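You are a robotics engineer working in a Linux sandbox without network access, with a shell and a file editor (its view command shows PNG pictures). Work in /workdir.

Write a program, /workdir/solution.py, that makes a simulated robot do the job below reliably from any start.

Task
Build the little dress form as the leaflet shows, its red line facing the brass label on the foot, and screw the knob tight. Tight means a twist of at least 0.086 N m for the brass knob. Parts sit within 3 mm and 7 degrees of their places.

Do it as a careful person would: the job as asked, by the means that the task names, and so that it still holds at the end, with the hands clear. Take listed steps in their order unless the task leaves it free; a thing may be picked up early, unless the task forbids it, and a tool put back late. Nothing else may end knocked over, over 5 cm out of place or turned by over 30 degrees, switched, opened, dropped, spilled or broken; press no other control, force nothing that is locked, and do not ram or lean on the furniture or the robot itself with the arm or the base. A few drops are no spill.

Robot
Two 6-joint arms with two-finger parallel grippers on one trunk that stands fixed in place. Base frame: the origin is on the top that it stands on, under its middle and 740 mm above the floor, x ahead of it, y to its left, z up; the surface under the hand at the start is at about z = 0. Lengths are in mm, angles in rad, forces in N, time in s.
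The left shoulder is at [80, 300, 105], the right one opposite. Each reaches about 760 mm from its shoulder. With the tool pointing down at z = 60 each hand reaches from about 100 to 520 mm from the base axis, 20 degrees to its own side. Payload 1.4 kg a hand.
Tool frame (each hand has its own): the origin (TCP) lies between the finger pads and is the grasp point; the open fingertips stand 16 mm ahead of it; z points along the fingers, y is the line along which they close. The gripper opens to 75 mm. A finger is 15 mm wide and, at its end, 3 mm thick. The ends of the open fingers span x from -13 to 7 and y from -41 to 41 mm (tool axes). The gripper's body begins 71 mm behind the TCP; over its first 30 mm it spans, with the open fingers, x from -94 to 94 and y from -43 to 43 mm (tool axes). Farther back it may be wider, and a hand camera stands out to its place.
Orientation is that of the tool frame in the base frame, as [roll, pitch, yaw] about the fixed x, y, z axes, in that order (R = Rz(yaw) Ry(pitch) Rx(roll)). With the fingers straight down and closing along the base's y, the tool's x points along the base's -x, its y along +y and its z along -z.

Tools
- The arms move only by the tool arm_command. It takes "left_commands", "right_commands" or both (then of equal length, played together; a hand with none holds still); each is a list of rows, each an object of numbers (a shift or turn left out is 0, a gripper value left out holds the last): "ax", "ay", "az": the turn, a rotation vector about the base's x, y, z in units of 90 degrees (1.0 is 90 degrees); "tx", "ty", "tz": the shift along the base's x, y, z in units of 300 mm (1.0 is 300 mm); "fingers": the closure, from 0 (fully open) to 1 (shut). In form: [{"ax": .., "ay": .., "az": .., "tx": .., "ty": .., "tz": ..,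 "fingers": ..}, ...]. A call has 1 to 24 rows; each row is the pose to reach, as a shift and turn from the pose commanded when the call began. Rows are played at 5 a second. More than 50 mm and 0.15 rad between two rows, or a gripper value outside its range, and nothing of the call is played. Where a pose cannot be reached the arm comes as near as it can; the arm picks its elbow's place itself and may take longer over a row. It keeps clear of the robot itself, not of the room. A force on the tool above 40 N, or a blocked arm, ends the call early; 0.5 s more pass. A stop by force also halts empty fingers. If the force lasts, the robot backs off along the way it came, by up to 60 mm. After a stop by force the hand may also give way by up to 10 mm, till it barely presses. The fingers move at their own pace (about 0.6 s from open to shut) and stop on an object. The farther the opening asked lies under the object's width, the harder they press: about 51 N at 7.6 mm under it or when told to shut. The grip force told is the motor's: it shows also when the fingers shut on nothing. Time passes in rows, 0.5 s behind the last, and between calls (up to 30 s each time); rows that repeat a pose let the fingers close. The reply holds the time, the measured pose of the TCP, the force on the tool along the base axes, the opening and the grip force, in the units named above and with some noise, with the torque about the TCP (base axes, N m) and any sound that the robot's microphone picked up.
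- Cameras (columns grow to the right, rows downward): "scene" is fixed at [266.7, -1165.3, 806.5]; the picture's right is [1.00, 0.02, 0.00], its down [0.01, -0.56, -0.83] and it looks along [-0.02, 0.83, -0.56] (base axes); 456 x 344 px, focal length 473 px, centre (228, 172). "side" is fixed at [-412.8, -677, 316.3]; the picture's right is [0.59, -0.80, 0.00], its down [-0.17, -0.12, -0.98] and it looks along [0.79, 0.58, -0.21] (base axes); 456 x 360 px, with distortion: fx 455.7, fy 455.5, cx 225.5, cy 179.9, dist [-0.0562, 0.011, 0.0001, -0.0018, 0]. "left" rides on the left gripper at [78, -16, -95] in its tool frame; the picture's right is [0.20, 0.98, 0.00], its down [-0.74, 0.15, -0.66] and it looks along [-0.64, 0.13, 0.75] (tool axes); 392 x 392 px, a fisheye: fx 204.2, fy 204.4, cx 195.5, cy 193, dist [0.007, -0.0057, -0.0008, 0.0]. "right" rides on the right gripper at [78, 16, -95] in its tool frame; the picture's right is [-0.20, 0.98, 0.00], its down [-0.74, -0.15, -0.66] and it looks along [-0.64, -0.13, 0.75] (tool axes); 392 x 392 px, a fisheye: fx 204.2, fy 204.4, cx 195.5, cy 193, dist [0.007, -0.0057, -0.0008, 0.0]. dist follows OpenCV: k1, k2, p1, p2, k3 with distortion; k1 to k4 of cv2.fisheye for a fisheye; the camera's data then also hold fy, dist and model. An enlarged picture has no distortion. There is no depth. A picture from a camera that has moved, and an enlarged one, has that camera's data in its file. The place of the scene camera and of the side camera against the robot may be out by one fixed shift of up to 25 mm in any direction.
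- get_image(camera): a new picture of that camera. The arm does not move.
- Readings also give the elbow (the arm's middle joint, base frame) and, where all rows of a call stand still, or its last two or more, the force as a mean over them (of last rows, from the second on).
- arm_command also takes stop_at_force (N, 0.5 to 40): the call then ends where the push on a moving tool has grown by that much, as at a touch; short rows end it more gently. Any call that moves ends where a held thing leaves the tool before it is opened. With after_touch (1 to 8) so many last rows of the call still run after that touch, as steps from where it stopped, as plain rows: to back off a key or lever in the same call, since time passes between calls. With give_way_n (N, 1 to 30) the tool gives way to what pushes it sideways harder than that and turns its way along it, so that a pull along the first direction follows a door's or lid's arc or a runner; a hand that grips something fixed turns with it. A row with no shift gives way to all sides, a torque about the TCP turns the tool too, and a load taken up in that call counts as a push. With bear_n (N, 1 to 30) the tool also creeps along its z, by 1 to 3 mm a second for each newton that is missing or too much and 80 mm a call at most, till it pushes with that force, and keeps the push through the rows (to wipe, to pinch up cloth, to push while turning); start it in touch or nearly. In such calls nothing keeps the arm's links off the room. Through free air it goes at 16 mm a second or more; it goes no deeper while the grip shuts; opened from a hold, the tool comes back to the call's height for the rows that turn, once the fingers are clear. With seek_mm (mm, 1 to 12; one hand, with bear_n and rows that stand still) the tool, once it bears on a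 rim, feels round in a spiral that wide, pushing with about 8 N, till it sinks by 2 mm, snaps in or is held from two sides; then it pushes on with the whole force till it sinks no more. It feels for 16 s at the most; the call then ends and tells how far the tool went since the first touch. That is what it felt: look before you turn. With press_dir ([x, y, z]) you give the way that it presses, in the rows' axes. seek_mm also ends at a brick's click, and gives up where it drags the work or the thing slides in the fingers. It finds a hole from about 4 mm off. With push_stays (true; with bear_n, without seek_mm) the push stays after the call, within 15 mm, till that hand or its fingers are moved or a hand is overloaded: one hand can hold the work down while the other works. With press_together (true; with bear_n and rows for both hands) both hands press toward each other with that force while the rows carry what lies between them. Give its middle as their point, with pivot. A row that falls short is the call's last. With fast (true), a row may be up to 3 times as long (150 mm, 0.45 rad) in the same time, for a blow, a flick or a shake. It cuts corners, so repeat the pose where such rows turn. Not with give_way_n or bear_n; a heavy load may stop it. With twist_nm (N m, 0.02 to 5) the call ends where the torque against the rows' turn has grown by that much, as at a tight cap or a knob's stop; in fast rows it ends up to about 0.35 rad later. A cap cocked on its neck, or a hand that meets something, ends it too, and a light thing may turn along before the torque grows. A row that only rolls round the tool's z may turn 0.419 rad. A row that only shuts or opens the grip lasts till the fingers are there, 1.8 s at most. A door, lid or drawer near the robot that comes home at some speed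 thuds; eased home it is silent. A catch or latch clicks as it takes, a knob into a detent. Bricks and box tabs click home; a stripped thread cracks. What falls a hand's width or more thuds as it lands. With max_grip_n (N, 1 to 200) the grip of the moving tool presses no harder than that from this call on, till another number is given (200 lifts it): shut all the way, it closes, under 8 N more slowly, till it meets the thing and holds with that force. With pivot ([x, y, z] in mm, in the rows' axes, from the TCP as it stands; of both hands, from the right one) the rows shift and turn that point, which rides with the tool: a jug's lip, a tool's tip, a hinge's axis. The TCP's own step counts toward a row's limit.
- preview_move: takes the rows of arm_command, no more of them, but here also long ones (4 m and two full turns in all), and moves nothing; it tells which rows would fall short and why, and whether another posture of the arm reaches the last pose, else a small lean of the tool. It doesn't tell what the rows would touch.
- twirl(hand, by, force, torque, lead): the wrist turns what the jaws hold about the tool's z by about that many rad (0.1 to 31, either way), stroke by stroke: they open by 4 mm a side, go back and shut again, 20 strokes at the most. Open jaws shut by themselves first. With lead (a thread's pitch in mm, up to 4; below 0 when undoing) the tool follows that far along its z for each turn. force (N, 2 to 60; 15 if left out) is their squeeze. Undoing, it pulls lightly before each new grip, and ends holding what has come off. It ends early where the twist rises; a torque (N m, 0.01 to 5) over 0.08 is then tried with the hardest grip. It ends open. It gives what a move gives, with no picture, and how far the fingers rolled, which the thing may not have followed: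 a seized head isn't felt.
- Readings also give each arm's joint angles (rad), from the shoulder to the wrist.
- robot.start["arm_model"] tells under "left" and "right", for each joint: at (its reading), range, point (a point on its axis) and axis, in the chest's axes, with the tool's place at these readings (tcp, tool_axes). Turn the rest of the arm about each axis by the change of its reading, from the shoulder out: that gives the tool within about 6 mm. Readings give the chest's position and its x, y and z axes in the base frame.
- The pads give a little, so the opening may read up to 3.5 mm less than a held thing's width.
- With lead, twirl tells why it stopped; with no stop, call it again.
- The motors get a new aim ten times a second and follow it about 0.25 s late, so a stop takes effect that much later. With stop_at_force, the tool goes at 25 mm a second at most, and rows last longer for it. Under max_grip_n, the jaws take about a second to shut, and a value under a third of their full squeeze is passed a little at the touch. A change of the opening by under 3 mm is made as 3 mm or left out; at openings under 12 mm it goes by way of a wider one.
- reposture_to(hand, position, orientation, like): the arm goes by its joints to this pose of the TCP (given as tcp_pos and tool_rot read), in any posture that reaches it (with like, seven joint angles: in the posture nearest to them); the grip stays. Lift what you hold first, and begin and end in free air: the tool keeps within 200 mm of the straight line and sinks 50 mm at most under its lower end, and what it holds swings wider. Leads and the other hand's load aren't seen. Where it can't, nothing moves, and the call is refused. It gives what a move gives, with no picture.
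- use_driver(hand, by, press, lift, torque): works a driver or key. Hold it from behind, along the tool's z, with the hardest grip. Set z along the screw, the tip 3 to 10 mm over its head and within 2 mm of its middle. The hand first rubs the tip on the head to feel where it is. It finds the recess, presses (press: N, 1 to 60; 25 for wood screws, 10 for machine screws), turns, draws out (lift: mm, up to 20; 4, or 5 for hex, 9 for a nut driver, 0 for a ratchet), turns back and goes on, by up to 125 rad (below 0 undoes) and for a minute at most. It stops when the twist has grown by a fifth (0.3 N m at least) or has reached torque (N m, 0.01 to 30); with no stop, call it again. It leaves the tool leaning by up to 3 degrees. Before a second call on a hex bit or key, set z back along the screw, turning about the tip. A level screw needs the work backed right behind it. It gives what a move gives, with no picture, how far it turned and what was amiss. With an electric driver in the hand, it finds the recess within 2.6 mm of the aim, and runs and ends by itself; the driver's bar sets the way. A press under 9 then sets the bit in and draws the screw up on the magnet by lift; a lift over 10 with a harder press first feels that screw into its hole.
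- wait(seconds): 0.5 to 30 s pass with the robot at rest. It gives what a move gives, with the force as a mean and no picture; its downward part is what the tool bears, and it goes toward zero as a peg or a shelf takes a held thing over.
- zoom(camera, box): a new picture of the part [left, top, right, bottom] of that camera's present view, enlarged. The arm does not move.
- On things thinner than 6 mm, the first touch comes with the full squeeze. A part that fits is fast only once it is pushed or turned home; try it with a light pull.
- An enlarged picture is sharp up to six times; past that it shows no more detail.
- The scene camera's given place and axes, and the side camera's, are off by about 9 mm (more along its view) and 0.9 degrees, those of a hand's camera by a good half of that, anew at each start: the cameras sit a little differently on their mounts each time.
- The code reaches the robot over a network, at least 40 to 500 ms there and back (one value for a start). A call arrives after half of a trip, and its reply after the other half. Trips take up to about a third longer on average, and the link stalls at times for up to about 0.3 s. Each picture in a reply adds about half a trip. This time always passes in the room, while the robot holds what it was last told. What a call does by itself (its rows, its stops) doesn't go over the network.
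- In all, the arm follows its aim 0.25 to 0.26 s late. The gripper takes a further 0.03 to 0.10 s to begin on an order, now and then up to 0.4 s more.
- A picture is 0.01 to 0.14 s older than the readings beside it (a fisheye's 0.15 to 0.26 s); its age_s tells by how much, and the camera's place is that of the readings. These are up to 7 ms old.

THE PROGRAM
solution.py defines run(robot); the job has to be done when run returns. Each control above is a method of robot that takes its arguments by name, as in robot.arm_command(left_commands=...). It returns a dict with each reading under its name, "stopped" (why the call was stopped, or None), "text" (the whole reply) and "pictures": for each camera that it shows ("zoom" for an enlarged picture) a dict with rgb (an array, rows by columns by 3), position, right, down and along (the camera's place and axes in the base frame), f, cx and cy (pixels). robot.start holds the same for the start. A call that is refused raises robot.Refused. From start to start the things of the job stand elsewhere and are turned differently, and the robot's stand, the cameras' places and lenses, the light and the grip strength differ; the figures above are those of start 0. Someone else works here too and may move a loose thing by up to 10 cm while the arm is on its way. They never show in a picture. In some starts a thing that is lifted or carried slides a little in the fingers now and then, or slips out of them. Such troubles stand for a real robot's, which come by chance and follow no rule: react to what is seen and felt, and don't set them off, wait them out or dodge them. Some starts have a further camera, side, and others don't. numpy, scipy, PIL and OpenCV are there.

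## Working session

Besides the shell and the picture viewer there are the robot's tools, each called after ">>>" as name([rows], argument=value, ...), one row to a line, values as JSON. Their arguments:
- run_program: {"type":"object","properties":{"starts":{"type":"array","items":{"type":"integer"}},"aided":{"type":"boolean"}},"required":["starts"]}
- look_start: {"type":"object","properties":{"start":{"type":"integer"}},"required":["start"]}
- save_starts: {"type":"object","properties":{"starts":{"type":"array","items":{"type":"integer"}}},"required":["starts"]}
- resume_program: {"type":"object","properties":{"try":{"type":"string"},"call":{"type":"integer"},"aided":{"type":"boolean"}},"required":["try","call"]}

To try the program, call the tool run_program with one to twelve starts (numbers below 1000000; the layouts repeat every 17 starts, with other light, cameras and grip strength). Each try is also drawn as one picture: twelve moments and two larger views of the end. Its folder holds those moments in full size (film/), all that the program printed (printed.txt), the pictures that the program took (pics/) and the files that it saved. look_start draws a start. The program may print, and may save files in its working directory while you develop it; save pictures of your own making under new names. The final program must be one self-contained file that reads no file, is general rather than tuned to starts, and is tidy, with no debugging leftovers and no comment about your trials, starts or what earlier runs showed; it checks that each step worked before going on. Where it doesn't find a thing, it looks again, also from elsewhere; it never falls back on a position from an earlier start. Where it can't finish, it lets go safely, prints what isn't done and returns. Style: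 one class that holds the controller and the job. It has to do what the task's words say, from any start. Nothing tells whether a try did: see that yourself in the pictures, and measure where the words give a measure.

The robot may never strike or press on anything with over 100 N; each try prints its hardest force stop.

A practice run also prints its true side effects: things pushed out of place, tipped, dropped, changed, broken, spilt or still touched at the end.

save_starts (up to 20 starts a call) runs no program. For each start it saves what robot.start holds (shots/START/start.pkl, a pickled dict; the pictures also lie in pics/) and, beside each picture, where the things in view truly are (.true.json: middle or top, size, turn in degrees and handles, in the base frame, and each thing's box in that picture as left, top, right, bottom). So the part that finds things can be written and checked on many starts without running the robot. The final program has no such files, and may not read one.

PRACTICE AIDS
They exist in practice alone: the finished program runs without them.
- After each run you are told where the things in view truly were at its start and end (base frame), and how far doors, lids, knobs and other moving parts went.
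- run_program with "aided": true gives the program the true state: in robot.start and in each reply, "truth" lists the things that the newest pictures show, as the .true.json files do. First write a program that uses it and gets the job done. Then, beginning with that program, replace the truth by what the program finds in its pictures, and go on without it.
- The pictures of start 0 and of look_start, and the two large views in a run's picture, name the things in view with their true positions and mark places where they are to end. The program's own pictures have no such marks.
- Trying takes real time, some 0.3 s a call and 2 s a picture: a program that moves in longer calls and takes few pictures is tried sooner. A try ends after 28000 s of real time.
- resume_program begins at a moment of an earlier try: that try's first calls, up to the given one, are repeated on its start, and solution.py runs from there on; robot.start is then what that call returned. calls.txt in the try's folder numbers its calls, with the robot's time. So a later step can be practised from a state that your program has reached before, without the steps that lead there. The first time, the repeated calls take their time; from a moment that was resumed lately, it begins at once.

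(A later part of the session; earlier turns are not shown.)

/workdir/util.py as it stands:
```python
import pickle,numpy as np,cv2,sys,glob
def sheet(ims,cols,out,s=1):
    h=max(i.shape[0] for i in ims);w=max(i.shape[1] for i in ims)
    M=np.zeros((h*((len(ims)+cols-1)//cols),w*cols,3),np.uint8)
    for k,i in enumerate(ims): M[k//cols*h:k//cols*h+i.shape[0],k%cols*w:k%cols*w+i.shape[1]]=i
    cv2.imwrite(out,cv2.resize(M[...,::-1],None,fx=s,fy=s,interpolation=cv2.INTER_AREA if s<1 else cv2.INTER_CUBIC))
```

>>> run_program(starts=[41,42,43,44,45,46,47,48,49,50,51,52], aided=true)

```text
start 41: the program ran to its end; ended at 2093 s after 1226 calls; force stops 0; side effects: none; picture: runs/048_start41/film.png
truly, at the start (base frame, mm): iron foot middle [379.0, 25.0, 42.0], turned 87.0 degrees; felt ring middle [518.0, 48.0, 9.0], turned -86.0 degrees; turned sleeve middle [196.0, 271.0, 18.0], turned 68.0 degrees; oval plate middle [227.0, -35.0, 11.0], turned 61.0 degrees; seat section middle [502.0, 158.0, 18.0], turned 81.0 degrees; hip section middle [451.0, -325.0, 19.0], turned 23.0 degrees; waist section middle [236.0, 106.0, 18.0], turned -147.0 degrees; midriff section middle [81.0, -141.0, 18.0], turned -165.0 degrees; bust section middle [336.0, 485.0, 20.0], turned -116.0 degrees; shoulder section middle [357.0, -220.0, 36.0], turned -91.0 degrees; neck section middle [428.0, 244.0, 9.0], turned -142.0 degrees; neck disc middle [364.0, 206.0, 5.0], turned -179.0 degrees; brass knob middle [460.0, -110.0, 11.0], turned -17.0 degrees; leaflet middle [654.0, 346.0, 133.0], turned -91.0 degrees; figure card middle [640.0, -158.0, 120.0], turned -88.0 degrees
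truly, at the end (base frame, mm): iron foot middle [379.0, 25.0, 42.0], turned 87.0 degrees; felt ring middle [379.0, 25.0, 29.0], turned -91.0 degrees; turned sleeve middle [379.0, 24.0, 56.0], turned 26.0 degrees; oval plate middle [379.0, 24.0, 85.0], turned 87.0 degrees; seat section middle [377.0, 24.0, 104.0], turned 87.0 degrees; hip section middle [377.0, 24.0, 131.0], turned 85.0 degrees; waist section middle [379.0, 23.0, 158.0], turned 86.0 degrees; midriff section middle [381.0, 23.0, 184.0], turned 87.0 degrees; bust section middle [383.0, 23.0, 212.0], turned 86.0 degrees; shoulder section middle [382.0, 24.0, 258.0], turned 86.0 degrees; neck section middle [381.0, 24.0, 262.0], turned 178.0 degrees; neck disc middle [381.0, 24.0, 276.0], turned -1.0 degrees; brass knob middle [380.0, 24.0, 295.0], turned 118.0 degrees

start 42: the program ran to its end; ended at 1804 s after 1057 calls; force stops 0; side effects: none; picture: runs/048_start42/film.png
truly, at the start (base frame, mm): iron foot middle [401.0, 4.0, 42.0], turned -15.0 degrees; felt ring middle [181.0, 41.0, 9.0], turned 29.0 degrees; turned sleeve middle [143.0, 381.0, 18.0], turned 102.0 degrees; oval plate middle [293.0, -266.0, 11.0], turned 88.0 degrees; seat section middle [447.0, 481.0, 18.0], turned -51.0 degrees; hip section middle [445.0, -144.0, 19.0], turned -36.0 degrees; waist section middle [472.0, 236.0, 18.0], turned -173.0 degrees; midriff section middle [205.0, -212.0, 18.0], turned -100.0 degrees; bust section middle [575.0, 90.0, 20.0], turned -172.0 degrees; shoulder section middle [236.0, 183.0, 36.0], turned -178.0 degrees; neck section middle [342.0, 401.0, 9.0], turned -161.0 degrees; neck disc middle [252.0, 468.0, 5.0], turned -81.0 degrees; brass knob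 middle [317.0, 193.0, 11.0], turned 154.0 degrees; leaflet middle [644.0, 445.0, 133.0], turned -92.0 degrees; figure card middle [662.0, -143.0, 120.0], turned -93.0 degrees
truly, at the end (base frame, mm): iron foot middle [401.0, 4.0, 42.0], turned -15.0 degrees; felt ring middle [401.0, 4.0, 29.0], turned 14.0 degrees; turned sleeve middle [401.0, 5.0, 56.0], turned 150.0 degrees; oval plate middle [401.0, 5.0, 85.0], turned 164.0 degrees; seat section middle [401.0, 6.0, 104.0], turned -16.0 degrees; hip section middle [401.0, 6.0, 131.0], turned -18.0 degrees; waist section middle [400.0, 5.0, 158.0], turned -17.0 degrees; midriff section middle [399.0, 4.0, 184.0], turned -17.0 degrees; bust section middle [398.0, 2.0, 212.0], turned -17.0 degrees; shoulder section middle [398.0, 3.0, 258.0], turned -16.0 degrees; neck section middle [399.0, 5.0, 262.0], turned 119.0 degrees; neck disc middle [398.0, 5.0, 276.0], turned -163.0 degrees; brass knob middle [399.0, 4.0, 295.0], turned 112.0 degrees

start 43: the program ran to its end; ended at 1638 s after 972 calls; force stops 0; side effects: none; picture: runs/048_start43/film.png
truly, at the start (base frame, mm): iron foot middle [318.0, -103.0, 42.0], turned 5.0 degrees; felt ring middle [149.0, -372.0, 9.0], turned -1.0 degrees; turned sleeve middle [430.0, -61.0, 18.0], turned 61.0 degrees; oval plate middle [453.0, -164.0, 11.0], turned -78.0 degrees; seat section middle [344.0, 318.0, 18.0], turned 79.0 degrees; hip section middle [502.0, -285.0, 19.0], turned 102.0 degrees; waist section middle [342.0, 209.0, 18.0], turned 164.0 degrees; midriff section middle [420.0, -469.0, 18.0], turned 27.0 degrees; bust section middle [119.0, 146.0, 20.0], turned 149.0 degrees; shoulder section middle [379.0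, -303.0, 36.0], turned -97.0 degrees; neck section middle [161.0, -55.0, 9.0], turned 106.0 degrees; neck disc middle [330.0, 34.0, 5.0], turned 172.0 degrees; brass knob middle [393.0, 107.0, 11.0], turned -86.0 degrees; leaflet middle [653.0, 226.0, 133.0], turned -90.0 degrees; figure card middle [658.0, -186.0, 120.0], turned -86.0 degrees
truly, at the end (base frame, mm): iron foot middle [318.0, -103.0, 42.0], turned 5.0 degrees; felt ring middle [319.0, -103.0, 29.0], turned 104.0 degrees; turned sleeve middle [319.0, -102.0, 56.0], turned 51.0 degrees; oval plate middle [318.0, -102.0, 85.0], turned -173.0 degrees; seat section middle [318.0, -100.0, 104.0], turned 6.0 degrees; hip section middle [318.0, -100.0, 131.0], turned 4.0 degrees; waist section middle [318.0, -102.0, 158.0], turned 4.0 degrees; midriff section middle [318.0, -103.0, 184.0], turned 3.0 degrees; bust section middle [318.0, -105.0, 212.0], turned 3.0 degrees; shoulder section middle [319.0, -104.0, 258.0], turned 5.0 degrees; neck section middle [319.0, -103.0, 262.0], turned 83.0 degrees; neck disc middle [318.0, -102.0, 276.0], turned -128.0 degrees; brass knob middle [318.0, -102.0, 295.0], turned 83.0 degrees

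start 44: the program ran to its end; ended at 1824 s after 970 calls; force stops 0; side effects: none; picture: runs/048_start44/film.png
truly, at the start (base frame, mm): iron foot middle [134.0, 128.0, 42.0], turned -157.0 degrees; felt ring middle [330.0, -180.0, 9.0], turned -92.0 degrees; turned sleeve middle [267.0, 74.0, 18.0], turned -105.0 degrees; oval plate middle [372.0, -41.0, 11.0], turned -35.0 degrees; seat section middle [244.0, 582.0, 18.0], turned -34.0 degrees; hip section middle [438.0, -158.0, 19.0], turned -77.0 degrees; waist section middle [273.0, 269.0, 18.0], turned -77.0 degrees; midriff section middle [342.0, 110.0, 18.0], turned 116.0 degrees; bust section middle [421.0, 450.0, 20.0], turned 180.0 degrees; shoulder section middle [182.0, -29.0, 36.0], turned -55.0 degrees; neck section middle [424.0, 114.0, 9.0], turned -75.0 degrees; neck disc middle [160.0, 255.0, 5.0], turned -74.0 degrees; brass knob middle [482.0, 83.0, 11.0], turned -145.0 degrees; leaflet middle [609.0, 470.0, 133.0], turned -90.0 degrees; figure card middle [620.0, -58.0, 120.0], turned -90.0 degrees
truly, at the end (base frame, mm): iron foot middle [134.0, 128.0, 42.0], turned -158.0 degrees; felt ring middle [134.0, 128.0, 29.0], turned -36.0 degrees; turned sleeve middle [134.0, 127.0, 56.0], turned -109.0 degrees; oval plate middle [134.0, 128.0, 85.0], turned 21.0 degrees; seat section middle [135.0, 125.0, 104.0], turned -159.0 degrees; hip section middle [135.0, 125.0, 131.0], turned -161.0 degrees; waist section middle [135.0, 126.0, 158.0], turned -159.0 degrees; midriff section middle [134.0, 128.0, 184.0], turned -158.0 degrees; bust section middle [133.0, 130.0, 212.0], turned -157.0 degrees; shoulder section middle [134.0, 130.0, 258.0], turned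 -157.0 degrees; neck section middle [135.0, 127.0, 262.0], turned -34.0 degrees; neck disc middle [135.0, 127.0, 276.0], turned 130.0 degrees; brass knob middle [135.0, 128.0, 295.0], turned -128.0 degrees

start 45: the program ran to its end; ended at 2067 s after 1081 calls; force stops 0; side effects: none; picture: runs/048_start45/film.png
truly, at the start (base frame, mm): iron foot middle [325.0, -13.0, 42.0], turned -88.0 degrees; felt ring middle [316.0, -376.0, 9.0], turned 156.0 degrees; turned sleeve middle [148.0, 212.0, 18.0], turned 122.0 degrees; oval plate middle [409.0, -238.0, 11.0], turned 86.0 degrees; seat section middle [267.0, 452.0, 18.0], turned 150.0 degrees; hip section middle [307.0, -169.0, 19.0], turned -179.0 degrees; waist section middle [186.0, 117.0, 18.0], turned 145.0 degrees; midriff section middle [519.0, -9.0, 18.0], turned -143.0 degrees; bust section middle [424.0, 309.0, 20.0], turned -79.0 degrees; shoulder section middle [182.0, -77.0, 36.0], turned 91.0 degrees; neck section middle [339.0, 255.0, 9.0], turned 159.0 degrees; neck disc middle [382.0, 82.0, 5.0], turned -5.0 degrees; brass knob middle [430.0, 150.0, 11.0], turned -17.0 degrees; figure card middle [550.0, -241.0, 120.0], turned -90.0 degrees; leaflet middle [579.0, 297.0, 133.0], turned -88.0 degrees
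truly, at the end (base frame, mm): iron foot middle [325.0, -13.0, 42.0], turned -88.0 degrees; felt ring middle [325.0, -13.0, 29.0], turned -134.0 degrees; turned sleeve middle [325.0, -13.0, 56.0], turned 46.0 degrees; oval plate middle [325.0, -13.0, 85.0], turned 94.0 degrees; seat section middle [326.0, -13.0, 104.0], turned -85.0 degrees; hip section middle [326.0, -13.0, 131.0], turned -87.0 degrees; waist section middle [325.0, -13.0, 158.0], turned -88.0 degrees; midriff section middle [323.0, -13.0, 184.0], turned -88.0 degrees; bust section middle [321.0, -13.0, 212.0], turned -89.0 degrees; shoulder section middle [322.0, -13.0, 258.0], turned -89.0 degrees; neck section middle [324.0, -14.0, 262.0], turned 150.0 degrees; neck disc middle [323.0, -13.0, 276.0], turned -49.0 degrees; brass knob middle [324.0, -13.0, 295.0], turned -136.0 degrees

start 46: the program ran to its end; ended at 1908 s after 1080 calls; force stops 0; side effects: none; picture: runs/048_start46/film.png
truly, at the start (base frame, mm): iron foot middle [184.0, -38.0, 42.0], turned 40.0 degrees; felt ring middle [399.0, -31.0, 9.0], turned 1.0 degrees; turned sleeve middle [241.0, 135.0, 18.0], turned 38.0 degrees; oval plate middle [31.0, -118.0, 11.0], turned 101.0 degrees; seat section middle [241.0, 423.0, 18.0], turned -95.0 degrees; hip section middle [177.0, -370.0, 19.0], turned 145.0 degrees; waist section middle [340.0, 207.0, 18.0], turned -132.0 degrees; midriff section middle [362.0, -274.0, 18.0], turned 52.0 degrees; bust section middle [335.0, 328.0, 20.0], turned -118.0 degrees; shoulder section middle [204.0, -184.0, 36.0], turned 9.0 degrees; neck section middle [105.0, 144.0, 9.0], turned -83.0 degrees; neck disc middle [334.0, 96.0, 5.0], turned 69.0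 degrees; brass knob middle [386.0, -115.0, 11.0], turned 68.0 degrees; leaflet middle [559.0, 320.0, 133.0], turned -90.0 degrees; figure card middle [567.0, -195.0, 120.0], turned -92.0 degrees
truly, at the end (base frame, mm): iron foot middle [184.0, -38.0, 42.0], turned 40.0 degrees; felt ring middle [185.0, -39.0, 29.0], turned -29.0 degrees; turned sleeve middle [185.0, -38.0, 56.0], turned 37.0 degrees; oval plate middle [184.0, -38.0, 85.0], turned -136.0 degrees; seat section middle [183.0, -37.0, 104.0], turned 42.0 degrees; hip section middle [183.0, -37.0, 131.0], turned 40.0 degrees; waist section middle [184.0, -37.0, 158.0], turned 40.0 degrees; midriff section middle [186.0, -38.0, 184.0], turned 40.0 degrees; bust section middle [187.0, -40.0, 212.0], turned 40.0 degrees; shoulder section middle [187.0, -39.0, 258.0], turned 39.0 degrees; neck section middle [186.0, -38.0, 262.0], turned -120.0 degrees; neck disc middle [185.0, -37.0, 276.0], turned 33.0 degrees; brass knob middle [186.0, -38.0, 295.0], turned 81.0 degrees

start 47: the program ran to its end; ended at 1914 s after 1386 calls; force stops 0; side effects: none; picture: runs/048_start47/film.png
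truly, at the start (base frame, mm): iron foot middle [298.0, 233.0, 42.0], turned -90.0 degrees; felt ring middle [233.0, 15.0, 9.0], turned -71.0 degrees; turned sleeve middle [459.0, 181.0, 18.0], turned 88.0 degrees; oval plate middle [402.0, 84.0, 11.0], turned 103.0 degrees; seat section middle [361.0, 446.0, 18.0], turned -113.0 degrees; hip section middle [132.0, 43.0, 19.0], turned 32.0 degrees; waist section middle [483.0, 303.0, 18.0], turned 51.0 degrees; midriff section middle [260.0, -226.0, 18.0], turned -131.0 degrees; bust section middle [482.0, 444.0, 20.0], turned -92.0 degrees; shoulder section middle [487.0, -88.0, 36.0], turned 2.0 degrees; neck section middle [309.0, 338.0, 9.0], turned 100.0 degrees; neck disc middle [198.0, 313.0, 5.0], turned 162.0 degrees; brass knob middle [510.0, 85.0, 11.0], turned 115.0 degrees; leaflet middle [659.0, 420.0, 133.0], turned -90.0 degrees; figure card middle [668.0, -142.0, 120.0], turned -93.0 degrees
truly, at the end (base frame, mm): iron foot middle [298.0, 233.0, 42.0], turned -90.0 degrees; felt ring middle [298.0, 232.0, 29.0], turned -15.0 degrees; turned sleeve middle [298.0, 232.0, 56.0], turned 94.0 degrees; oval plate middle [298.0, 233.0, 85.0], turned 90.0 degrees; seat section middle [300.0, 232.0, 104.0], turned -90.0 degrees; hip section middle [300.0, 233.0, 131.0], turned -90.0 degrees; waist section middle [299.0, 232.0, 158.0], turned -90.0 degrees; midriff section middle [298.0, 233.0, 184.0], turned -90.0 degrees; bust section middle [296.0, 233.0, 212.0], turned -90.0 degrees; shoulder section middle [281.0, 28.0, 21.0], turned 171.0 degrees; neck section middle [280.0, 24.0, 18.0], turned -23.0 degrees; neck disc middle [278.0, 10.0, 15.0], turned -4.0 degrees; brass knob middle [275.0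, -14.0, 11.0], turned -18.0 degrees
NOT DONE the knob does not go on

start 48: the program ran to its end; ended at 1644 s after 1029 calls; force stops 0; side effects: none; picture: runs/048_start48/film.png
truly, at the start (base frame, mm): iron foot middle [392.0, 109.0, 42.0], turned 81.0 degrees; felt ring middle [175.0, 79.0, 9.0], turned -136.0 degrees; turned sleeve middle [479.0, -9.0, 18.0], turned -49.0 degrees; oval plate middle [259.0, -217.0, 11.0], turned -134.0 degrees; seat section middle [387.0, 436.0, 18.0], turned 118.0 degrees; hip section middle [403.0, -275.0, 19.0], turned -78.0 degrees; waist section middle [204.0, 191.0, 18.0], turned 70.0 degrees; midriff section middle [464.0, -88.0, 18.0], turned 176.0 degrees; bust section middle [268.0, 364.0, 20.0], turned -109.0 degrees; shoulder section middle [294.0, -47.0, 36.0], turned -25.0 degrees; neck section middle [424.0, 230.0, 9.0], turned 68.0 degrees; neck disc middle [410.0, 319.0, 5.0], turned -122.0 degrees; brass knob middle [523.0, 221.0, 11.0], turned -39.0 degrees; leaflet middle [571.0, 523.0, 133.0], turned -89.0 degrees; figure card middle [634.0, -91.0, 120.0], turned -91.0 degrees
truly, at the end (base frame, mm): iron foot middle [392.0, 109.0, 42.0], turned 81.0 degrees; felt ring middle [391.0, 109.0, 29.0], turned -156.0 degrees; turned sleeve middle [391.0, 109.0, 56.0], turned -55.0 degrees; oval plate middle [392.0, 109.0, 85.0], turned -97.0 degrees; seat section middle [389.0, 109.0, 104.0], turned 83.0 degrees; hip section middle [389.0, 109.0, 131.0], turned 81.0 degrees; waist section middle [390.0, 109.0, 158.0], turned 82.0 degrees; midriff section middle [392.0, 109.0, 184.0], turned 80.0 degrees; bust section middle [394.0, 109.0, 212.0], turned 80.0 degrees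; shoulder section middle [393.0, 109.0, 258.0], turned 81.0 degrees; neck section middle [391.0, 109.0, 262.0], turned 38.0 degrees; neck disc middle [391.0, 110.0, 276.0], turned -172.0 degrees; brass knob middle [391.0, 110.0, 295.0], turned 175.0 degrees

start 49: the program ran to its end; ended at 1736 s after 1108 calls; force stops 0; side effects: none; picture: runs/048_start49/film.png
truly, at the start (base frame, mm): iron foot middle [274.0, 119.0, 42.0], turned -2.0 degrees; felt ring middle [117.0, 68.0, 9.0], turned 39.0 degrees; turned sleeve middle [452.0, 278.0, 18.0], turned 31.0 degrees; oval plate middle [446.0, -287.0, 11.0], turned -118.0 degrees; seat section middle [336.0, 309.0, 18.0], turned -57.0 degrees; hip section middle [301.0, -14.0, 19.0], turned -163.0 degrees; waist section middle [424.0, -26.0, 18.0], turned -179.0 degrees; midriff section middle [229.0, -156.0, 18.0], turned 15.0 degrees; bust section middle [408.0, 437.0, 20.0], turned -94.0 degrees; shoulder section middle [217.0, -359.0, 36.0], turned 6.0 degrees; neck section middle [205.0, 13.0, 9.0], turned 135.0 degrees; neck disc middle [439.0, 129.0, 5.0], turned -165.0 degrees; brass knob middle [329.0, -89.0, 11.0], turned -165.0 degrees; leaflet middle [605.0, 363.0, 133.0], turned -90.0 degrees; figure card middle [611.0, -60.0, 120.0], turned -86.0 degrees
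truly, at the end (base frame, mm): iron foot middle [274.0, 118.0, 42.0], turned -2.0 degrees; felt ring middle [275.0, 119.0, 29.0], turned 5.0 degrees; turned sleeve middle [274.0, 118.0, 56.0], turned -2.0 degrees; oval plate middle [274.0, 118.0, 85.0], turned -180.0 degrees; seat section middle [275.0, 120.0, 104.0], turned 0.0 degrees; hip section middle [275.0, 120.0, 131.0], turned -2.0 degrees; waist section middle [275.0, 119.0, 158.0], turned 0.0 degrees; midriff section middle [274.0, 117.0, 184.0], turned 0.0 degrees; bust section middle [274.0, 115.0, 212.0], turned 0.0 degrees; shoulder section middle [274.0, 117.0, 258.0], turned 1.0 degrees; neck section middle [275.0, 119.0, 262.0], turned 164.0 degrees; neck disc middle [275.0, 118.0, 276.0], turned -157.0 degrees; brass knob middle [274.0, 119.0, 295.0], turned -135.0 degrees

start 50: the program ran to its end; ended at 1924 s after 1245 calls; force stops 0; side effects: none; picture: runs/048_start50/film.png
truly, at the start (base frame, mm): iron foot middle [377.0, 244.0, 42.0], turned 0.0 degrees; felt ring middle [473.0, -82.0, 9.0], turned -11.0 degrees; turned sleeve middle [431.0, 485.0, 18.0], turned 114.0 degrees; oval plate middle [416.0, -207.0, 11.0], turned -91.0 degrees; seat section middle [218.0, 269.0, 18.0], turned 9.0 degrees; hip section middle [342.0, 98.0, 19.0], turned -167.0 degrees; waist section middle [455.0, 38.0, 18.0], turned 56.0 degrees; midriff section middle [163.0, -89.0, 18.0], turned -19.0 degrees; bust section middle [502.0, 241.0, 20.0], turned 127.0 degrees; shoulder section middle [209.0, 123.0, 36.0], turned -169.0 degrees; neck section middle [532.0, 121.0, 9.0], turned 60.0 degrees; neck disc middle [324.0, 365.0, 5.0], turned -75.0 degrees; brass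 knob middle [386.0, -70.0, 11.0], turned -138.0 degrees; leaflet middle [663.0, 401.0, 133.0], turned -89.0 degrees; figure card middle [650.0, -97.0, 120.0], turned -97.0 degrees
truly, at the end (base frame, mm): iron foot middle [413.0, 330.0, 42.0], turned 0.0 degrees; felt ring middle [414.0, 330.0, 29.0], turned 37.0 degrees; turned sleeve middle [413.0, 330.0, 56.0], turned 102.0 degrees; oval plate middle [413.0, 330.0, 85.0], turned 0.0 degrees; seat section middle [413.0, 332.0, 104.0], turned 1.0 degrees; hip section middle [413.0, 332.0, 131.0], turned 0.0 degrees; waist section middle [413.0, 331.0, 158.0], turned 2.0 degrees; midriff section middle [413.0, 329.0, 184.0], turned 2.0 degrees; bust section middle [412.0, 327.0, 212.0], turned 2.0 degrees; shoulder section middle [412.0, 328.0, 258.0], turned 3.0 degrees; neck section middle [412.0, 330.0, 262.0], turned 83.0 degrees; neck disc middle [412.0, 331.0, 276.0], turned -61.0 degrees; brass knob middle [412.0, 330.0, 295.0], turned -172.0 degrees

start 51: the program ran to its end; ended at 1932 s after 1277 calls; force stops 0; side effects: none; picture: runs/048_start51/film.png
truly, at the start (base frame, mm): iron foot middle [349.0, -125.0, 42.0], turned 43.0 degrees; felt ring middle [518.0, -171.0, 9.0], turned -58.0 degrees; turned sleeve middle [225.0, -64.0, 18.0], turned 122.0 degrees; oval plate middle [243.0, 67.0, 11.0], turned -122.0 degrees; seat section middle [385.0, 365.0, 18.0], turned 20.0 degrees; hip section middle [407.0, -287.0, 19.0], turned 139.0 degrees; waist section middle [551.0, -76.0, 18.0], turned 98.0 degrees; midriff section middle [185.0, -246.0, 18.0], turned 168.0 degrees; bust section middle [465.0, 114.0, 20.0], turned -89.0 degrees; shoulder section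 middle [197.0, -402.0, 36.0], turned -118.0 degrees; neck section middle [334.0, 228.0, 9.0], turned 90.0 degrees; neck disc middle [510.0, 232.0, 5.0], turned 18.0 degrees; brass knob middle [377.0, -394.0, 11.0], turned -67.0 degrees; leaflet middle [655.0, 259.0, 133.0], turned -91.0 degrees; figure card middle [667.0, -283.0, 120.0], turned -93.0 degrees
truly, at the end (base frame, mm): iron foot middle [349.0, -125.0, 42.0], turned 42.0 degrees; felt ring middle [350.0, -125.0, 29.0], turned -52.0 degrees; turned sleeve middle [350.0, -125.0, 56.0], turned 99.0 degrees; oval plate middle [349.0, -125.0, 85.0], turned -136.0 degrees; seat section middle [347.0, -123.0, 104.0], turned 44.0 degrees; hip section middle [347.0, -123.0, 131.0], turned 41.0 degrees; waist section middle [348.0, -124.0, 158.0], turned 42.0 degrees; midriff section middle [350.0, -125.0, 184.0], turned 42.0 degrees; bust section middle [352.0, -127.0, 212.0], turned 42.0 degrees; shoulder section middle [351.0, -126.0, 258.0], turned 42.0 degrees; neck section middle [351.0, -125.0, 262.0], turned 46.0 degrees; neck disc middle [349.0, -125.0, 276.0], turned -68.0 degrees; brass knob middle [350.0, -125.0, 295.0], turned 104.0 degrees

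start 52: the program ran to its end; ended at 2013 s after 1156 calls; force stops 0; side effects: none; picture: runs/048_start52/film.png
truly, at the start (base frame, mm): iron foot middle [261.0, 35.0, 42.0], turned -140.0 degrees; felt ring middle [528.0, 95.0, 9.0], turned -1.0 degrees; turned sleeve middle [250.0, 184.0, 18.0], turned -48.0 degrees; oval plate middle [228.0, -146.0, 11.0], turned -134.0 degrees; seat section middle [381.0, 430.0, 18.0], turned -6.0 degrees; hip section middle [471.0, -51.0, 19.0], turned 40.0 degrees; waist section middle [434.0, 177.0, 18.0], turned -107.0 degrees; midriff section middle [152.0, -297.0, 18.0], turned 78.0 degrees; bust section middle [328.0, 192.0, 20.0], turned 77.0 degrees; shoulder section middle [419.0, 68.0, 36.0], turned 152.0 degrees; neck section middle [242.0, 334.0, 9.0], turned 20.0 degrees; neck disc middle [392.0, 361.0, 5.0], turned -14.0 degrees; brass knob middle [381.0, -77.0, 11.0], turned 53.0 degrees; leaflet middle [633.0, 379.0, 133.0], turned -85.0 degrees; figure card middle [649.0, -138.0, 120.0], turned -99.0 degrees
truly, at the end (base frame, mm): iron foot middle [261.0, 35.0, 42.0], turned -141.0 degrees; felt ring middle [262.0, 35.0, 29.0], turned -26.0 degrees; turned sleeve middle [262.0, 35.0, 56.0], turned -78.0 degrees; oval plate middle [262.0, 35.0, 85.0], turned -141.0 degrees; seat section middle [263.0, 33.0, 104.0], turned -140.0 degrees; hip section middle [263.0, 33.0, 131.0], turned -142.0 degrees; waist section middle [263.0, 34.0, 158.0], turned -141.0 degrees; midriff section middle [261.0, 35.0, 184.0], turned -140.0 degrees; bust section middle [260.0, 36.0, 212.0], turned -140.0 degrees; shoulder section middle [261.0, 36.0, 258.0], turned -140.0 degrees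; neck section middle [262.0, 35.0, 262.0], turned -75.0 degrees; neck disc middle [263.0, 35.0, 276.0], turned 62.0 degrees; brass knob middle [262.0, 35.0, 295.0], turned 39.0 degrees
```

```bash
cd /workdir; for k in 41 42 43 44 45 46 47 48 49 50 51 52; do echo == $k; W=120 ./lg 48 $k 'TRUE|NOT DONE|front [a-z]* (0|-1)|hand_over|STOP|SOUND|FAILED|twists' | grep -v -E 'move FAILED|held thing left' | head -14; done
```

```text
== 41
   598  SOUND heard: thud
   605  TRUE midriff held [376.21  25.47 202.43] ([221.0, -104.0, 18.0], 162.0, 'tilt', 0)
   608  still_held FAILED midriff
   812  lower FAILED bust
   854  lower FAILED bust
   884  lower FAILED bust
   919  lower FAILED bust
   950  lower FAILED bust
   974  lower FAILED bust
  1409  TRUE knob held [243.17  75.06  55.57] ([246.0, 2.0, 14.0], 71.0, 'tilt', 0)
  1412  still_held FAILED knob
  1412 set_down FAILED knob
  1458  TRUE knob held [376.63  26.66 321.46] ([251.0, -32.0, 11.0], -52.0, 'tilt', 90)
  1461  still_held FAILED knob
== 42
   262  TRUE sleeve  [143.35 385.88  -0.  ] ([176.0, 311.0, 18.0], 105.0, 'tilt', 0)
   262 pick FAILED sleeve
   611  front waist -1 sq 0.90 d 156 [] [] [0.53 0.54] [11 11]
   813  front bust 0 sq -0.82 d 159 [0.52] [10] [] []
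   868  TRUE bust held [331.82 301.39  36.06] ([322.0, 300.0, 20.0], -92.0, 'tilt', 0)
   871  still_held FAILED bust
   871 set_down FAILED bust
   908  TRUE bust held [325.17 302.31  40.87] ([328.0, 304.0, 20.0], -91.0, 'tilt', 0)
   910  still_held FAILED bust
   910 pick FAILED bust
  1733  STOPPED stopped in row 5 (left hand): the torque grew by the amount asked; the commanded pose is now the measure
  1749  twists [ -3.75  -5.64  -8.05  -9.94 -11.96 -12.42 -14.03] foot -15.7 [-2.16 -1.57]
  1792  twists [-0.1   0.06 -2.11 -1.38 -0.8  -0.97 -0.07] foot -15.6 [-2.3  -0.93]
== 43
  1151  STOPPED stopped in row 4 (left hand): the torque grew by the amount asked; the commanded pose is now the measure
  1235  STOPPED stopped in row 4 (left hand): the torque grew by the amount asked; the commanded pose is now the measure
  1553  STOPPED stopped in row 14 (left hand): the torque grew by the amount asked; the commanded pose is now the measur
  1570  STOPPED stopped in row 13 (left hand): the torque grew by the amount asked; the commanded pose is now the measur
  1585  twists [ -4.77  -6.36  -8.85 -11.03 -13.04 -15.77 -18.12] foot 5.8 [-2.1  -2.35]
  1628  twists [ 2.71  2.98  0.67  0.7  -0.36 -0.51  0.53] foot 5.4 [-2.04 -2.22]
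== 44
   864  take_view FAILED left
   939  take_view FAILED left
  1223  take_view FAILED left
  1694  STOPPED stopped in row 5 (right hand): the torque grew by the amount asked; the commanded pose is now the measur
  1710  take_view FAILED left
  1718  twists [ -3.7   -5.45  -6.61  -9.58  -8.91  -6.89 -13.71] foot -157.3 [1.41 2.17]
  1762  twists [-0.51 -1.11 -3.55 -5.22 -5.4  -5.17 -4.12] foot -157.2 [1.12 1.63]
  1807  take_view FAILED left
  1813  twists [-2.86 -2.35 -4.64 -2.09 -1.07  0.38  0.21] foot -156.2 [1.12 2.77]
== 45
   790  front midriff -1 sq 0.85 d 213 [] [] [0.5  0.47] [11 10]
  1163  TRUE neck  [338.36 252.29  -0.02] ([306.0, 213.0, 9.0], 159.0, 'tilt', 0)
  1163  confirm FAILED right neck
  1163 pick FAILED neck
  1987  STOPPED stopped in row 4 (left hand): the torque grew by the amount asked; the commanded pose is now the measure
  2004  twists [ -4.35  -6.95  -9.47 -11.94 -14.31 -16.02 -17.94] foot -88.0 [ 1.89 -2.68]
  2052  twists [ 1.83  2.71  0.48 -0.43 -0.2  -2.06 -1.69] foot -88.9 [ 1.25 -1.75]
== 46
   229  TRUE plate held [  28.31 -114.05   31.31] ([31.0, -122.0, 11.0], 101.0, 'tilt', 0)
   231  still_held FAILED plate
   231 pick FAILED plate
   553  front waist -1 sq 0.89 d 160 [] [] [0.49 0.52] [10 10]
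   953  TRUE shoulder held [330.81 -30.23  35.79] ([336.0, -31.0, 36.0], 60.0, 'tilt', 0)
   956  still_held FAILED shoulder
   956 pick FAILED shoulder
   998  TRUE shoulder  [333.37 -29.09   0.  ] ([337.0, -127.0, 36.0], 65.0, 'tilt', 0)
   998  confirm FAILED right shoulder
   998 pick FAILED shoulder
  1829  STOPPED stopped in row 4 (left hand): the torque grew by the amount asked; the commanded pose is now the measure
  1848  twists [ -3.7   -5.12  -7.55  -9.72 -11.66 -14.05 -16.43] foot 40.0 [-0.59 -1.78]
  1895  twists [ 3.3   2.28  0.62  0.65  1.05  0.86 -1.23] foot 40.1 [ 0.53 -2.17]
== 47
  1195  lower FAILED knob
  1226  align FAILED knob
  1256  TRUE knob  [263.96 101.07  10.75] ([278.0, 87.0, 11.0], 6.0, 'tilt', 101)
  1256 pick FAILED knob
  1332  align FAILED knob
  1391  align FAILED knob
  1459  align FAILED knob
  1515  align FAILED knob
  1586  align FAILED knob
  1619  TRUE knob  [280.42  97.88  14.91] ([285.0, 63.0, 11.0], 9.0, 'tilt', 101)
  1619 pick FAILED knob
  1683  align FAILED knob
  1716  TRUE knob  [281.3   73.4   14.23] ([293.0, 36.0, 11.0], 3.0, 'tilt', 101)
  1716 pick FAILED knob
== 48
   538  front midriff -1 sq -0.87 d 159 [0.02 0.01] [15 15] [] []
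   819  TRUE shoulder held [ 330.17 -118.32   39.76] ([292.0, -104.0, 36.0], 27.0, 'tilt', 0)
   822  still_held FAILED shoulder
   822 set_down FAILED shoulder
  1554  STOPPED stopped in row 10 (left hand): the torque grew by the amount asked; the commanded pose is now the measur
  1589  twists [ -4.2   -6.15  -8.21 -10.14 -12.28 -14.58 -17.09] foot 80.5 [-0.79 -0.71]
  1632  twists [3.32 3.61 2.03 2.28 0.44 0.63 1.61] foot 80.0 [-1.48 -0.04]
== 49
   570  SOUND heard: thud
   578  TRUE waist held [273.08 113.08 173.96] ([412.0, 3.0, 18.0], -89.0, 'tilt', 0)
   580  still_held FAILED waist
   858  TRUE bust held [357.71 241.18  41.06] ([361.0, 247.0, 20.0], -88.0, 'tilt', 0)
   861  still_held FAILED bust
   861 pick FAILED bust
  1684  twists [ -5.57  -7.69 -10.17 -13.05 -13.97 -16.65 -20.03] foot -0.6 [-1.22  0.9 ]
  1727  twists [1.87 1.78 0.37 2.69 2.52 2.79 3.07] foot -1.3 [-3.44  0.55]
== 50
  1797  STOPPED stopped in row 7 (left hand): the torque grew by the amount asked; the commanded pose is now the measure
  1810  STOPPED stopped in row 7 (left hand): the torque grew by the amount asked; the commanded pose is now the measure
  1827  twists [ 0.34 -1.36 -3.84 -6.25 -8.01 -9.34 -9.97] foot -0.2 [-1.26  0.07]
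  1870  twists [ 4.75  7.36  6.4   8.44 10.99 12.4  12.19] foot -0.6 [-1.02 -1.22]
  1912  twists [1.76 2.11 1.53 3.31 3.41 3.36 3.78] foot -0.9 [-3.31 -1.  ]
== 51
   259  SOUND heard: thud
   265  TRUE plate held [ 352.58 -125.46  108.51] ([251.0, 82.0, 11.0], -121.0, 'tilt', 0)
   267  still_held FAILED plate
   910  lower FAILED bust
   943  lower FAILED bust
  1000  lower FAILED bust
  1020  lower FAILED bust
  1857  STOPPED stopped in row 8 (left hand): the torque grew by the amount asked; the commanded pose is now the measure
  1874  twists [ -3.71  -5.99  -8.26 -10.41 -11.9  -15.14 -17.19] foot 43.0 [ 0.38 -1.29]
  1920  twists [ 1.22  1.38 -0.66 -0.96 -0.58 -0.49  2.47] foot 43.7 [-0.23 -2.  ]
== 52
   300  front seat -1 sq 0.89 d 162 [] [] [0.49 0.51] [10 10]
  1124  TRUE knob held [391.89 -63.13  49.71] ([366.0, -64.0, 11.0], 157.0, 'tilt', 90)
  1127  still_held FAILED knob
  1127 pick FAILED knob
  1207  SOUND heard: thud
  1212  TRUE knob held [266.1   35.41 318.  ] ([427.0, 129.0, 11.0], -158.0, 'tilt', 90)
  1215  still_held FAILED knob
  1848  STOPPED stopped in row 5 (right hand): the torque grew by the amount asked; the commanded pose is now the measur
  1881  STOPPED stopped in row 5 (right hand): the torque grew by the amount asked; the commanded pose is now the measur
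  1913  STOPPED stopped in row 8 (right hand): the torque grew by the amount asked; the commanded pose is now the measur
  1927  STOPPED stopped in row 7 (right hand): the torque grew by the amount asked; the commanded pose is now the measur
  1960  twists [ -2.56  -4.63  -7.47  -9.48 -11.94 -14.26 -15.69] foot -140.0 [-0.11 -0.77]
  2002  twists [-1.35  0.32 -1.84  0.08  1.2   1.03  0.73] foot -139.9 [-0.08 -0.37]
```

```bash
cd /workdir; awk '$1>=1100 && $1<=1340 || /^ +p[0-9]/ && f {print} {if ($1 ~ /^[0-9]+$/) f=($1>=1100 && $1<=1260)}' runs/048_start47/log.txt | grep -v -E 'arrive|^ +p[0-9].*XX' | cut -c1-125 | head -100
```

```text
        p218 l knob 0.90
        p219 l knob 0.88
  1107  gap 21.2 26.8
       p220 l knob 0.77
  1108 set_down knob #822
        p221 l foot 1.00
        p222 l knob 0.75
  1122  press (4, 2)  7.0 [ 128.14  -37.   -270.5   -43.71   79.09   -1.11] F [-0.9, 1.2, 4.6]
  1125 plan knob #832 [263.7  100.91  10.71] left tilt 78 w 22 score 0.97 stack False
  1125 pick knob #832
  1130  move FAILED left
  1130  move FAILED left
        p223 l foot 1.00 knob 0.90
        p224 l knob 0.90
        p225 l knob 0.92
  1141  gap 20.6 27.8
       p226 l knob 0.94
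  1142 put_on knob #845
  1142  move FAILED left
  1142  move FAILED left
        p227 l
        p228 l knob 0.92
        p229 l knob 0.89 shou 0.95 knob 0.90 stud 1.00
        p230 r knob 1.00 shou 0.91 knob 1.00 stud 0.98
  1157  watch True [-0.23  2.52 28.09 -2.83  0.05  1.4 ] F [-0.9, -0.5, 0.3]
  1164  press (2, 2)  3.5 [-0.01 -0.51 14.21  0.15 -0.3  -0.28] F [0.1, -0.3, 0.7]
        p231 l knob 0.90 shou 0.95 knob 0.92 !stud 0.26
        p232 r knob 1.00 ~shou 0.96 knob 1.00 stud 0.89
  1164  watch True [-4.53 -0.15 16.84 -0.1   0.59  5.59] F [0.1, -0.3, 0.7]
  1176  press (2, 2)  4.6 [ 0.3   0.14 13.96 -0.12 -0.16 -0.1 ] F [-0.4, -0.2, 1.7]
        p233 l knob 0.92 shou 0.89 knob 0.90 stud 0.59
        p234 r knob 0.99 shou 0.87 knob 1.00 stud 0.79
  1176  watch True [ 4.21 -0.45 14.82  0.33 -0.97 -5.3 ] F [-0.4, -0.2, 1.7]
  1183  press (2, 2)  4.8 [-0.24 -0.23 13.11 -0.12  0.12 -0.02] F [-0.2, -0.5, 1.6]
        p235 l knob 0.93 shou 0.95 knob 0.95 stud 0.59
        p236 r knob 1.00 shou 0.87 knob 1.00 stud 0.88
  1183  watch True [ 0.52 -0.54 13.83  0.16 -0.1  -0.94] F [-0.2, -0.5, 1.6]
  1190  press (2, 2)  4.1 [-0.18 -0.16 15.16 -0.06 -0.08 -0.07] F [-0.1, -0.6, -0.2]
        p237 l knob 0.98 shou 0.95 knob 0.98 !stud 0.50
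        p238 r knob 1.00 ~shou 0.98 knob 1.00 stud 0.97
  1190  watch True [-0.66 -0.2  16.17 -0.48  0.75  3.99] F [-0.1, -0.6, -0.2]
  1192  press (3, 2)  8.3 [-0.43  0.44  7.83 -0.53  0.7   3.98] F [0.0, 0.4, 1.3]
  1194  glide True [-2.14  0.75  8.25  0.46  0.14  0.61] F [-0.5, -0.6, 1.5]
  1195  press (2, 2)  0.2 [-0.89  0.63  8.31  1.43  0.16  0.29] F [-0.2, 1.0, 1.6]
  1195  lower FAILED knob
        p239 l knob 0.97 shou 0.98 knob 0.96 ?stud 0.00
        p240 r knob 0.98 shou 0.96 knob 0.98 stud 0.75
  1198  watch True [-0.82 -0.14  7.74  0.71  0.26  0.88] F [0.3, 1.2, 0.2]
  1201  press (2, 2)  0.9 [ 0.4   0.44 16.52  0.06 -0.04  0.29] F [-0.4, -0.2, 0.9]
  1208  press (2, 2)  0.9 [ 0.39  0.25 17.07  0.43  0.14 -0.11] F [0.3, -0.1, 0.6]
  1214  press (2, 2)  2.1 [-0.22  0.58 17.19  0.38 -0.01  0.07] F [-0.3, -1.2, 1.2]
  1219  press (2, 2)  0.8 [-0.12  0.6  17.52  0.45 -0.08  0.02] F [0.2, -0.7, 0.3]
  1226  press (2, 2)  1.3 [-0.05  0.18 17.08  0.6   0.02 -0.26] F [0.1, 0.2, 1.8]
        p241 l knob 0.66 !shou 0.29 knob 0.67 ?stud 0.09
        p242 r knob 1.00 !shou 0.46 knob 1.00 !stud 0.32
  1226  watch False [-0.01 -0.77 16.69  0.66 -0.13 -0.31] F [0.1, 0.2, 1.8]
        p243 l knob 0.66
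        p244 l knob 0.67 !shou 0.27 knob 0.69 ?stud 0.08
        p245 r knob 0.99 !shou 0.56 knob 1.00 !stud 0.37
  1226  watch False [ 0.18 -0.81 16.34  0.73 -0.97 -0.18] F [0.1, 0.2, 1.8]
  1226  align FAILED knob
  1230 put_aside knob #918
  1237  set_down knob #920
  1237   move FAILED left
  1237   move FAILED left
         p246 l foot 0.77
         p247 l knob 0.70
  1247   press (4, 2)  0.2 [ 131.53  -20.01 -265.51  -44.88   75.94    3.55] F [1.1, -0.3, 1.8]
  1251 plan knob #929 [263.96 101.07  10.75] left tilt 78 w 22 score 0.97 stack False
  1251 pick knob #929
  1254  move FAILED left
  1254  move FAILED left
  1255  move FAILED left
  1255  move FAILED left
        p248 l foot 0.90 !knob 0.55
        p249 l !knob 0.50
  1256  TRUE knob  [263.96 101.07  10.75] ([278.0, 87.0, 11.0], 6.0, 'tilt', 101)
  1256  lose knob #935
       p250 l <knob 282,81 q0.65 t89L>
       p251 l <knob 219,135 q0.35 t89>
  1256 pick FAILED knob
  1256 move FAILED left
  1256 move FAILED left
  1283 seated False False
  1298 plan knob #964 [272.86  95.21  14.57] left tilt 93 w 22 score 0.65 stack False
  1298 pick knob #964
  1301  move FAILED left
  1315  gap 20.8 28.1
  1316 put_on knob #977
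  1316  move FAILED left
  1316  move FAILED left
  1332  watch False [ 0.37  3.86 27.43 -0.9  -0.48  4.28] F [-1.0, -0.1, -2.3]
  1332  watch False [-2.17  4.16 28.13 -0.29  2.51  6.33] F [-1.0, -0.1, -2.3]
  1332  align FAILED knob
  1336 put_aside knob #992
```

```bash
cd /workdir; cat sh.py | head -20; python sh.py 048_start47 229 230 231 232 233 234 239 240 241 242
```

```text
import sys,glob,cv2
from util import sheet
ims=[];d=None
for a in sys.argv[1:]:
    if '_' in a: d='runs/%03d_start%s'%(int(a.split('_')[0]),a.split('_')[1])
    else: ims.append(cv2.imread('%s/p%03d.jpg'%(d,int(a)))[...,::-1])
sheet(ims,min(3,len(ims)) if len(ims)!=4 else 2,'v/a.png',0.66 if len(ims)>2 else 1)[ WARN:0@0.016] global loadsave.cpp:275 findDecoder imread_('runs/048_startstart47/p229.jpg'): can't open/read file: check file path/integrity
Traceback (most recent call last):
  File "/workdir/sh.py", line 6, in <module>
    else: ims.append(cv2.imread('%s/p%03d.jpg'%(d,int(a)))[...,::-1])
                     ~~~~~~~~~~~~~~~~~~~~~~~~~~~~~~~~~~~~~^^^^^^^^^^
TypeError: 'NoneType' object is not subscriptable
```

View /workdir/v/a.png

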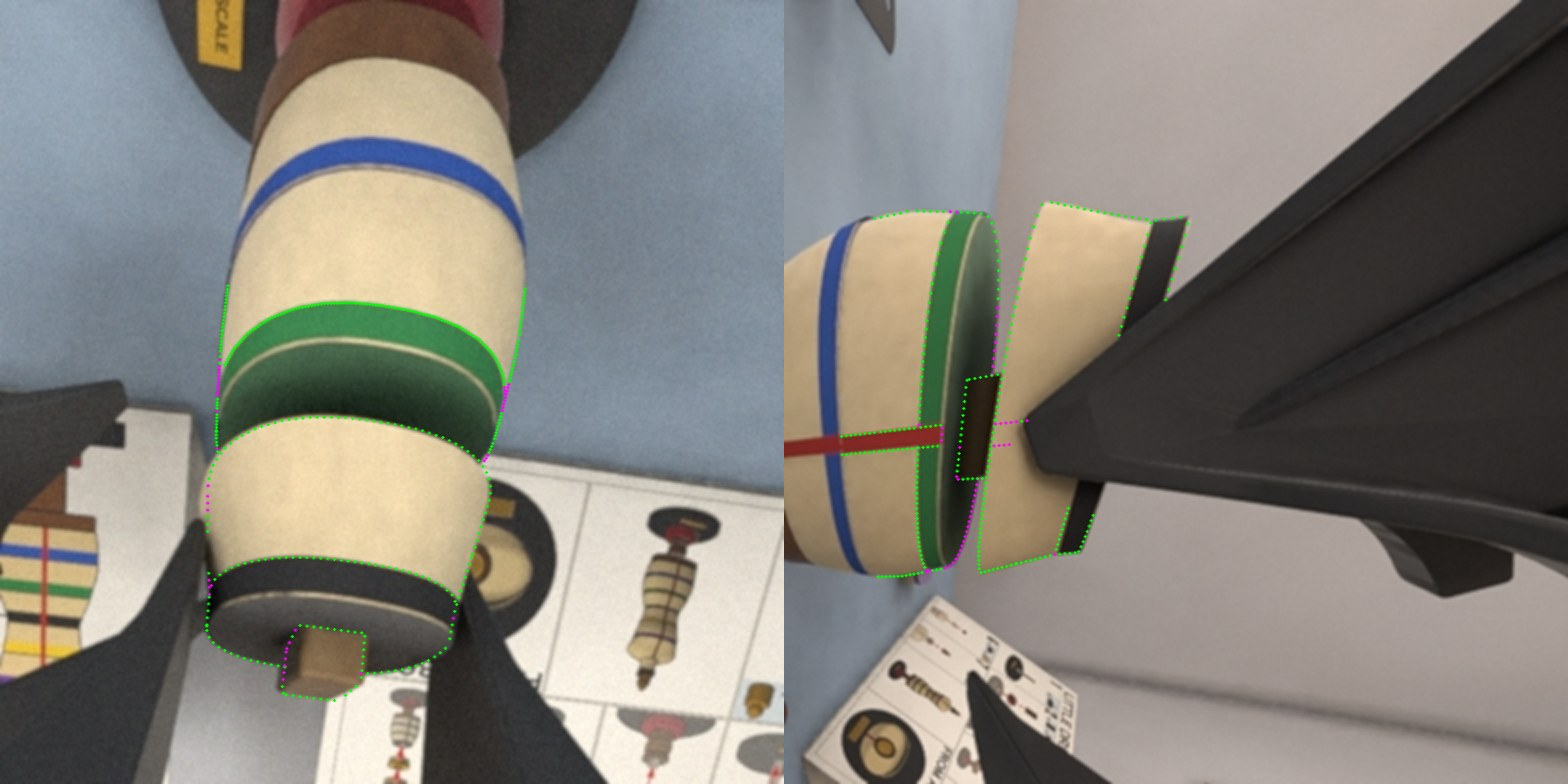

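```bash
cd /workdir; python sh.py 48_47 229 231 233 230 232 234 239 240 242
```

```text
(no output)
```

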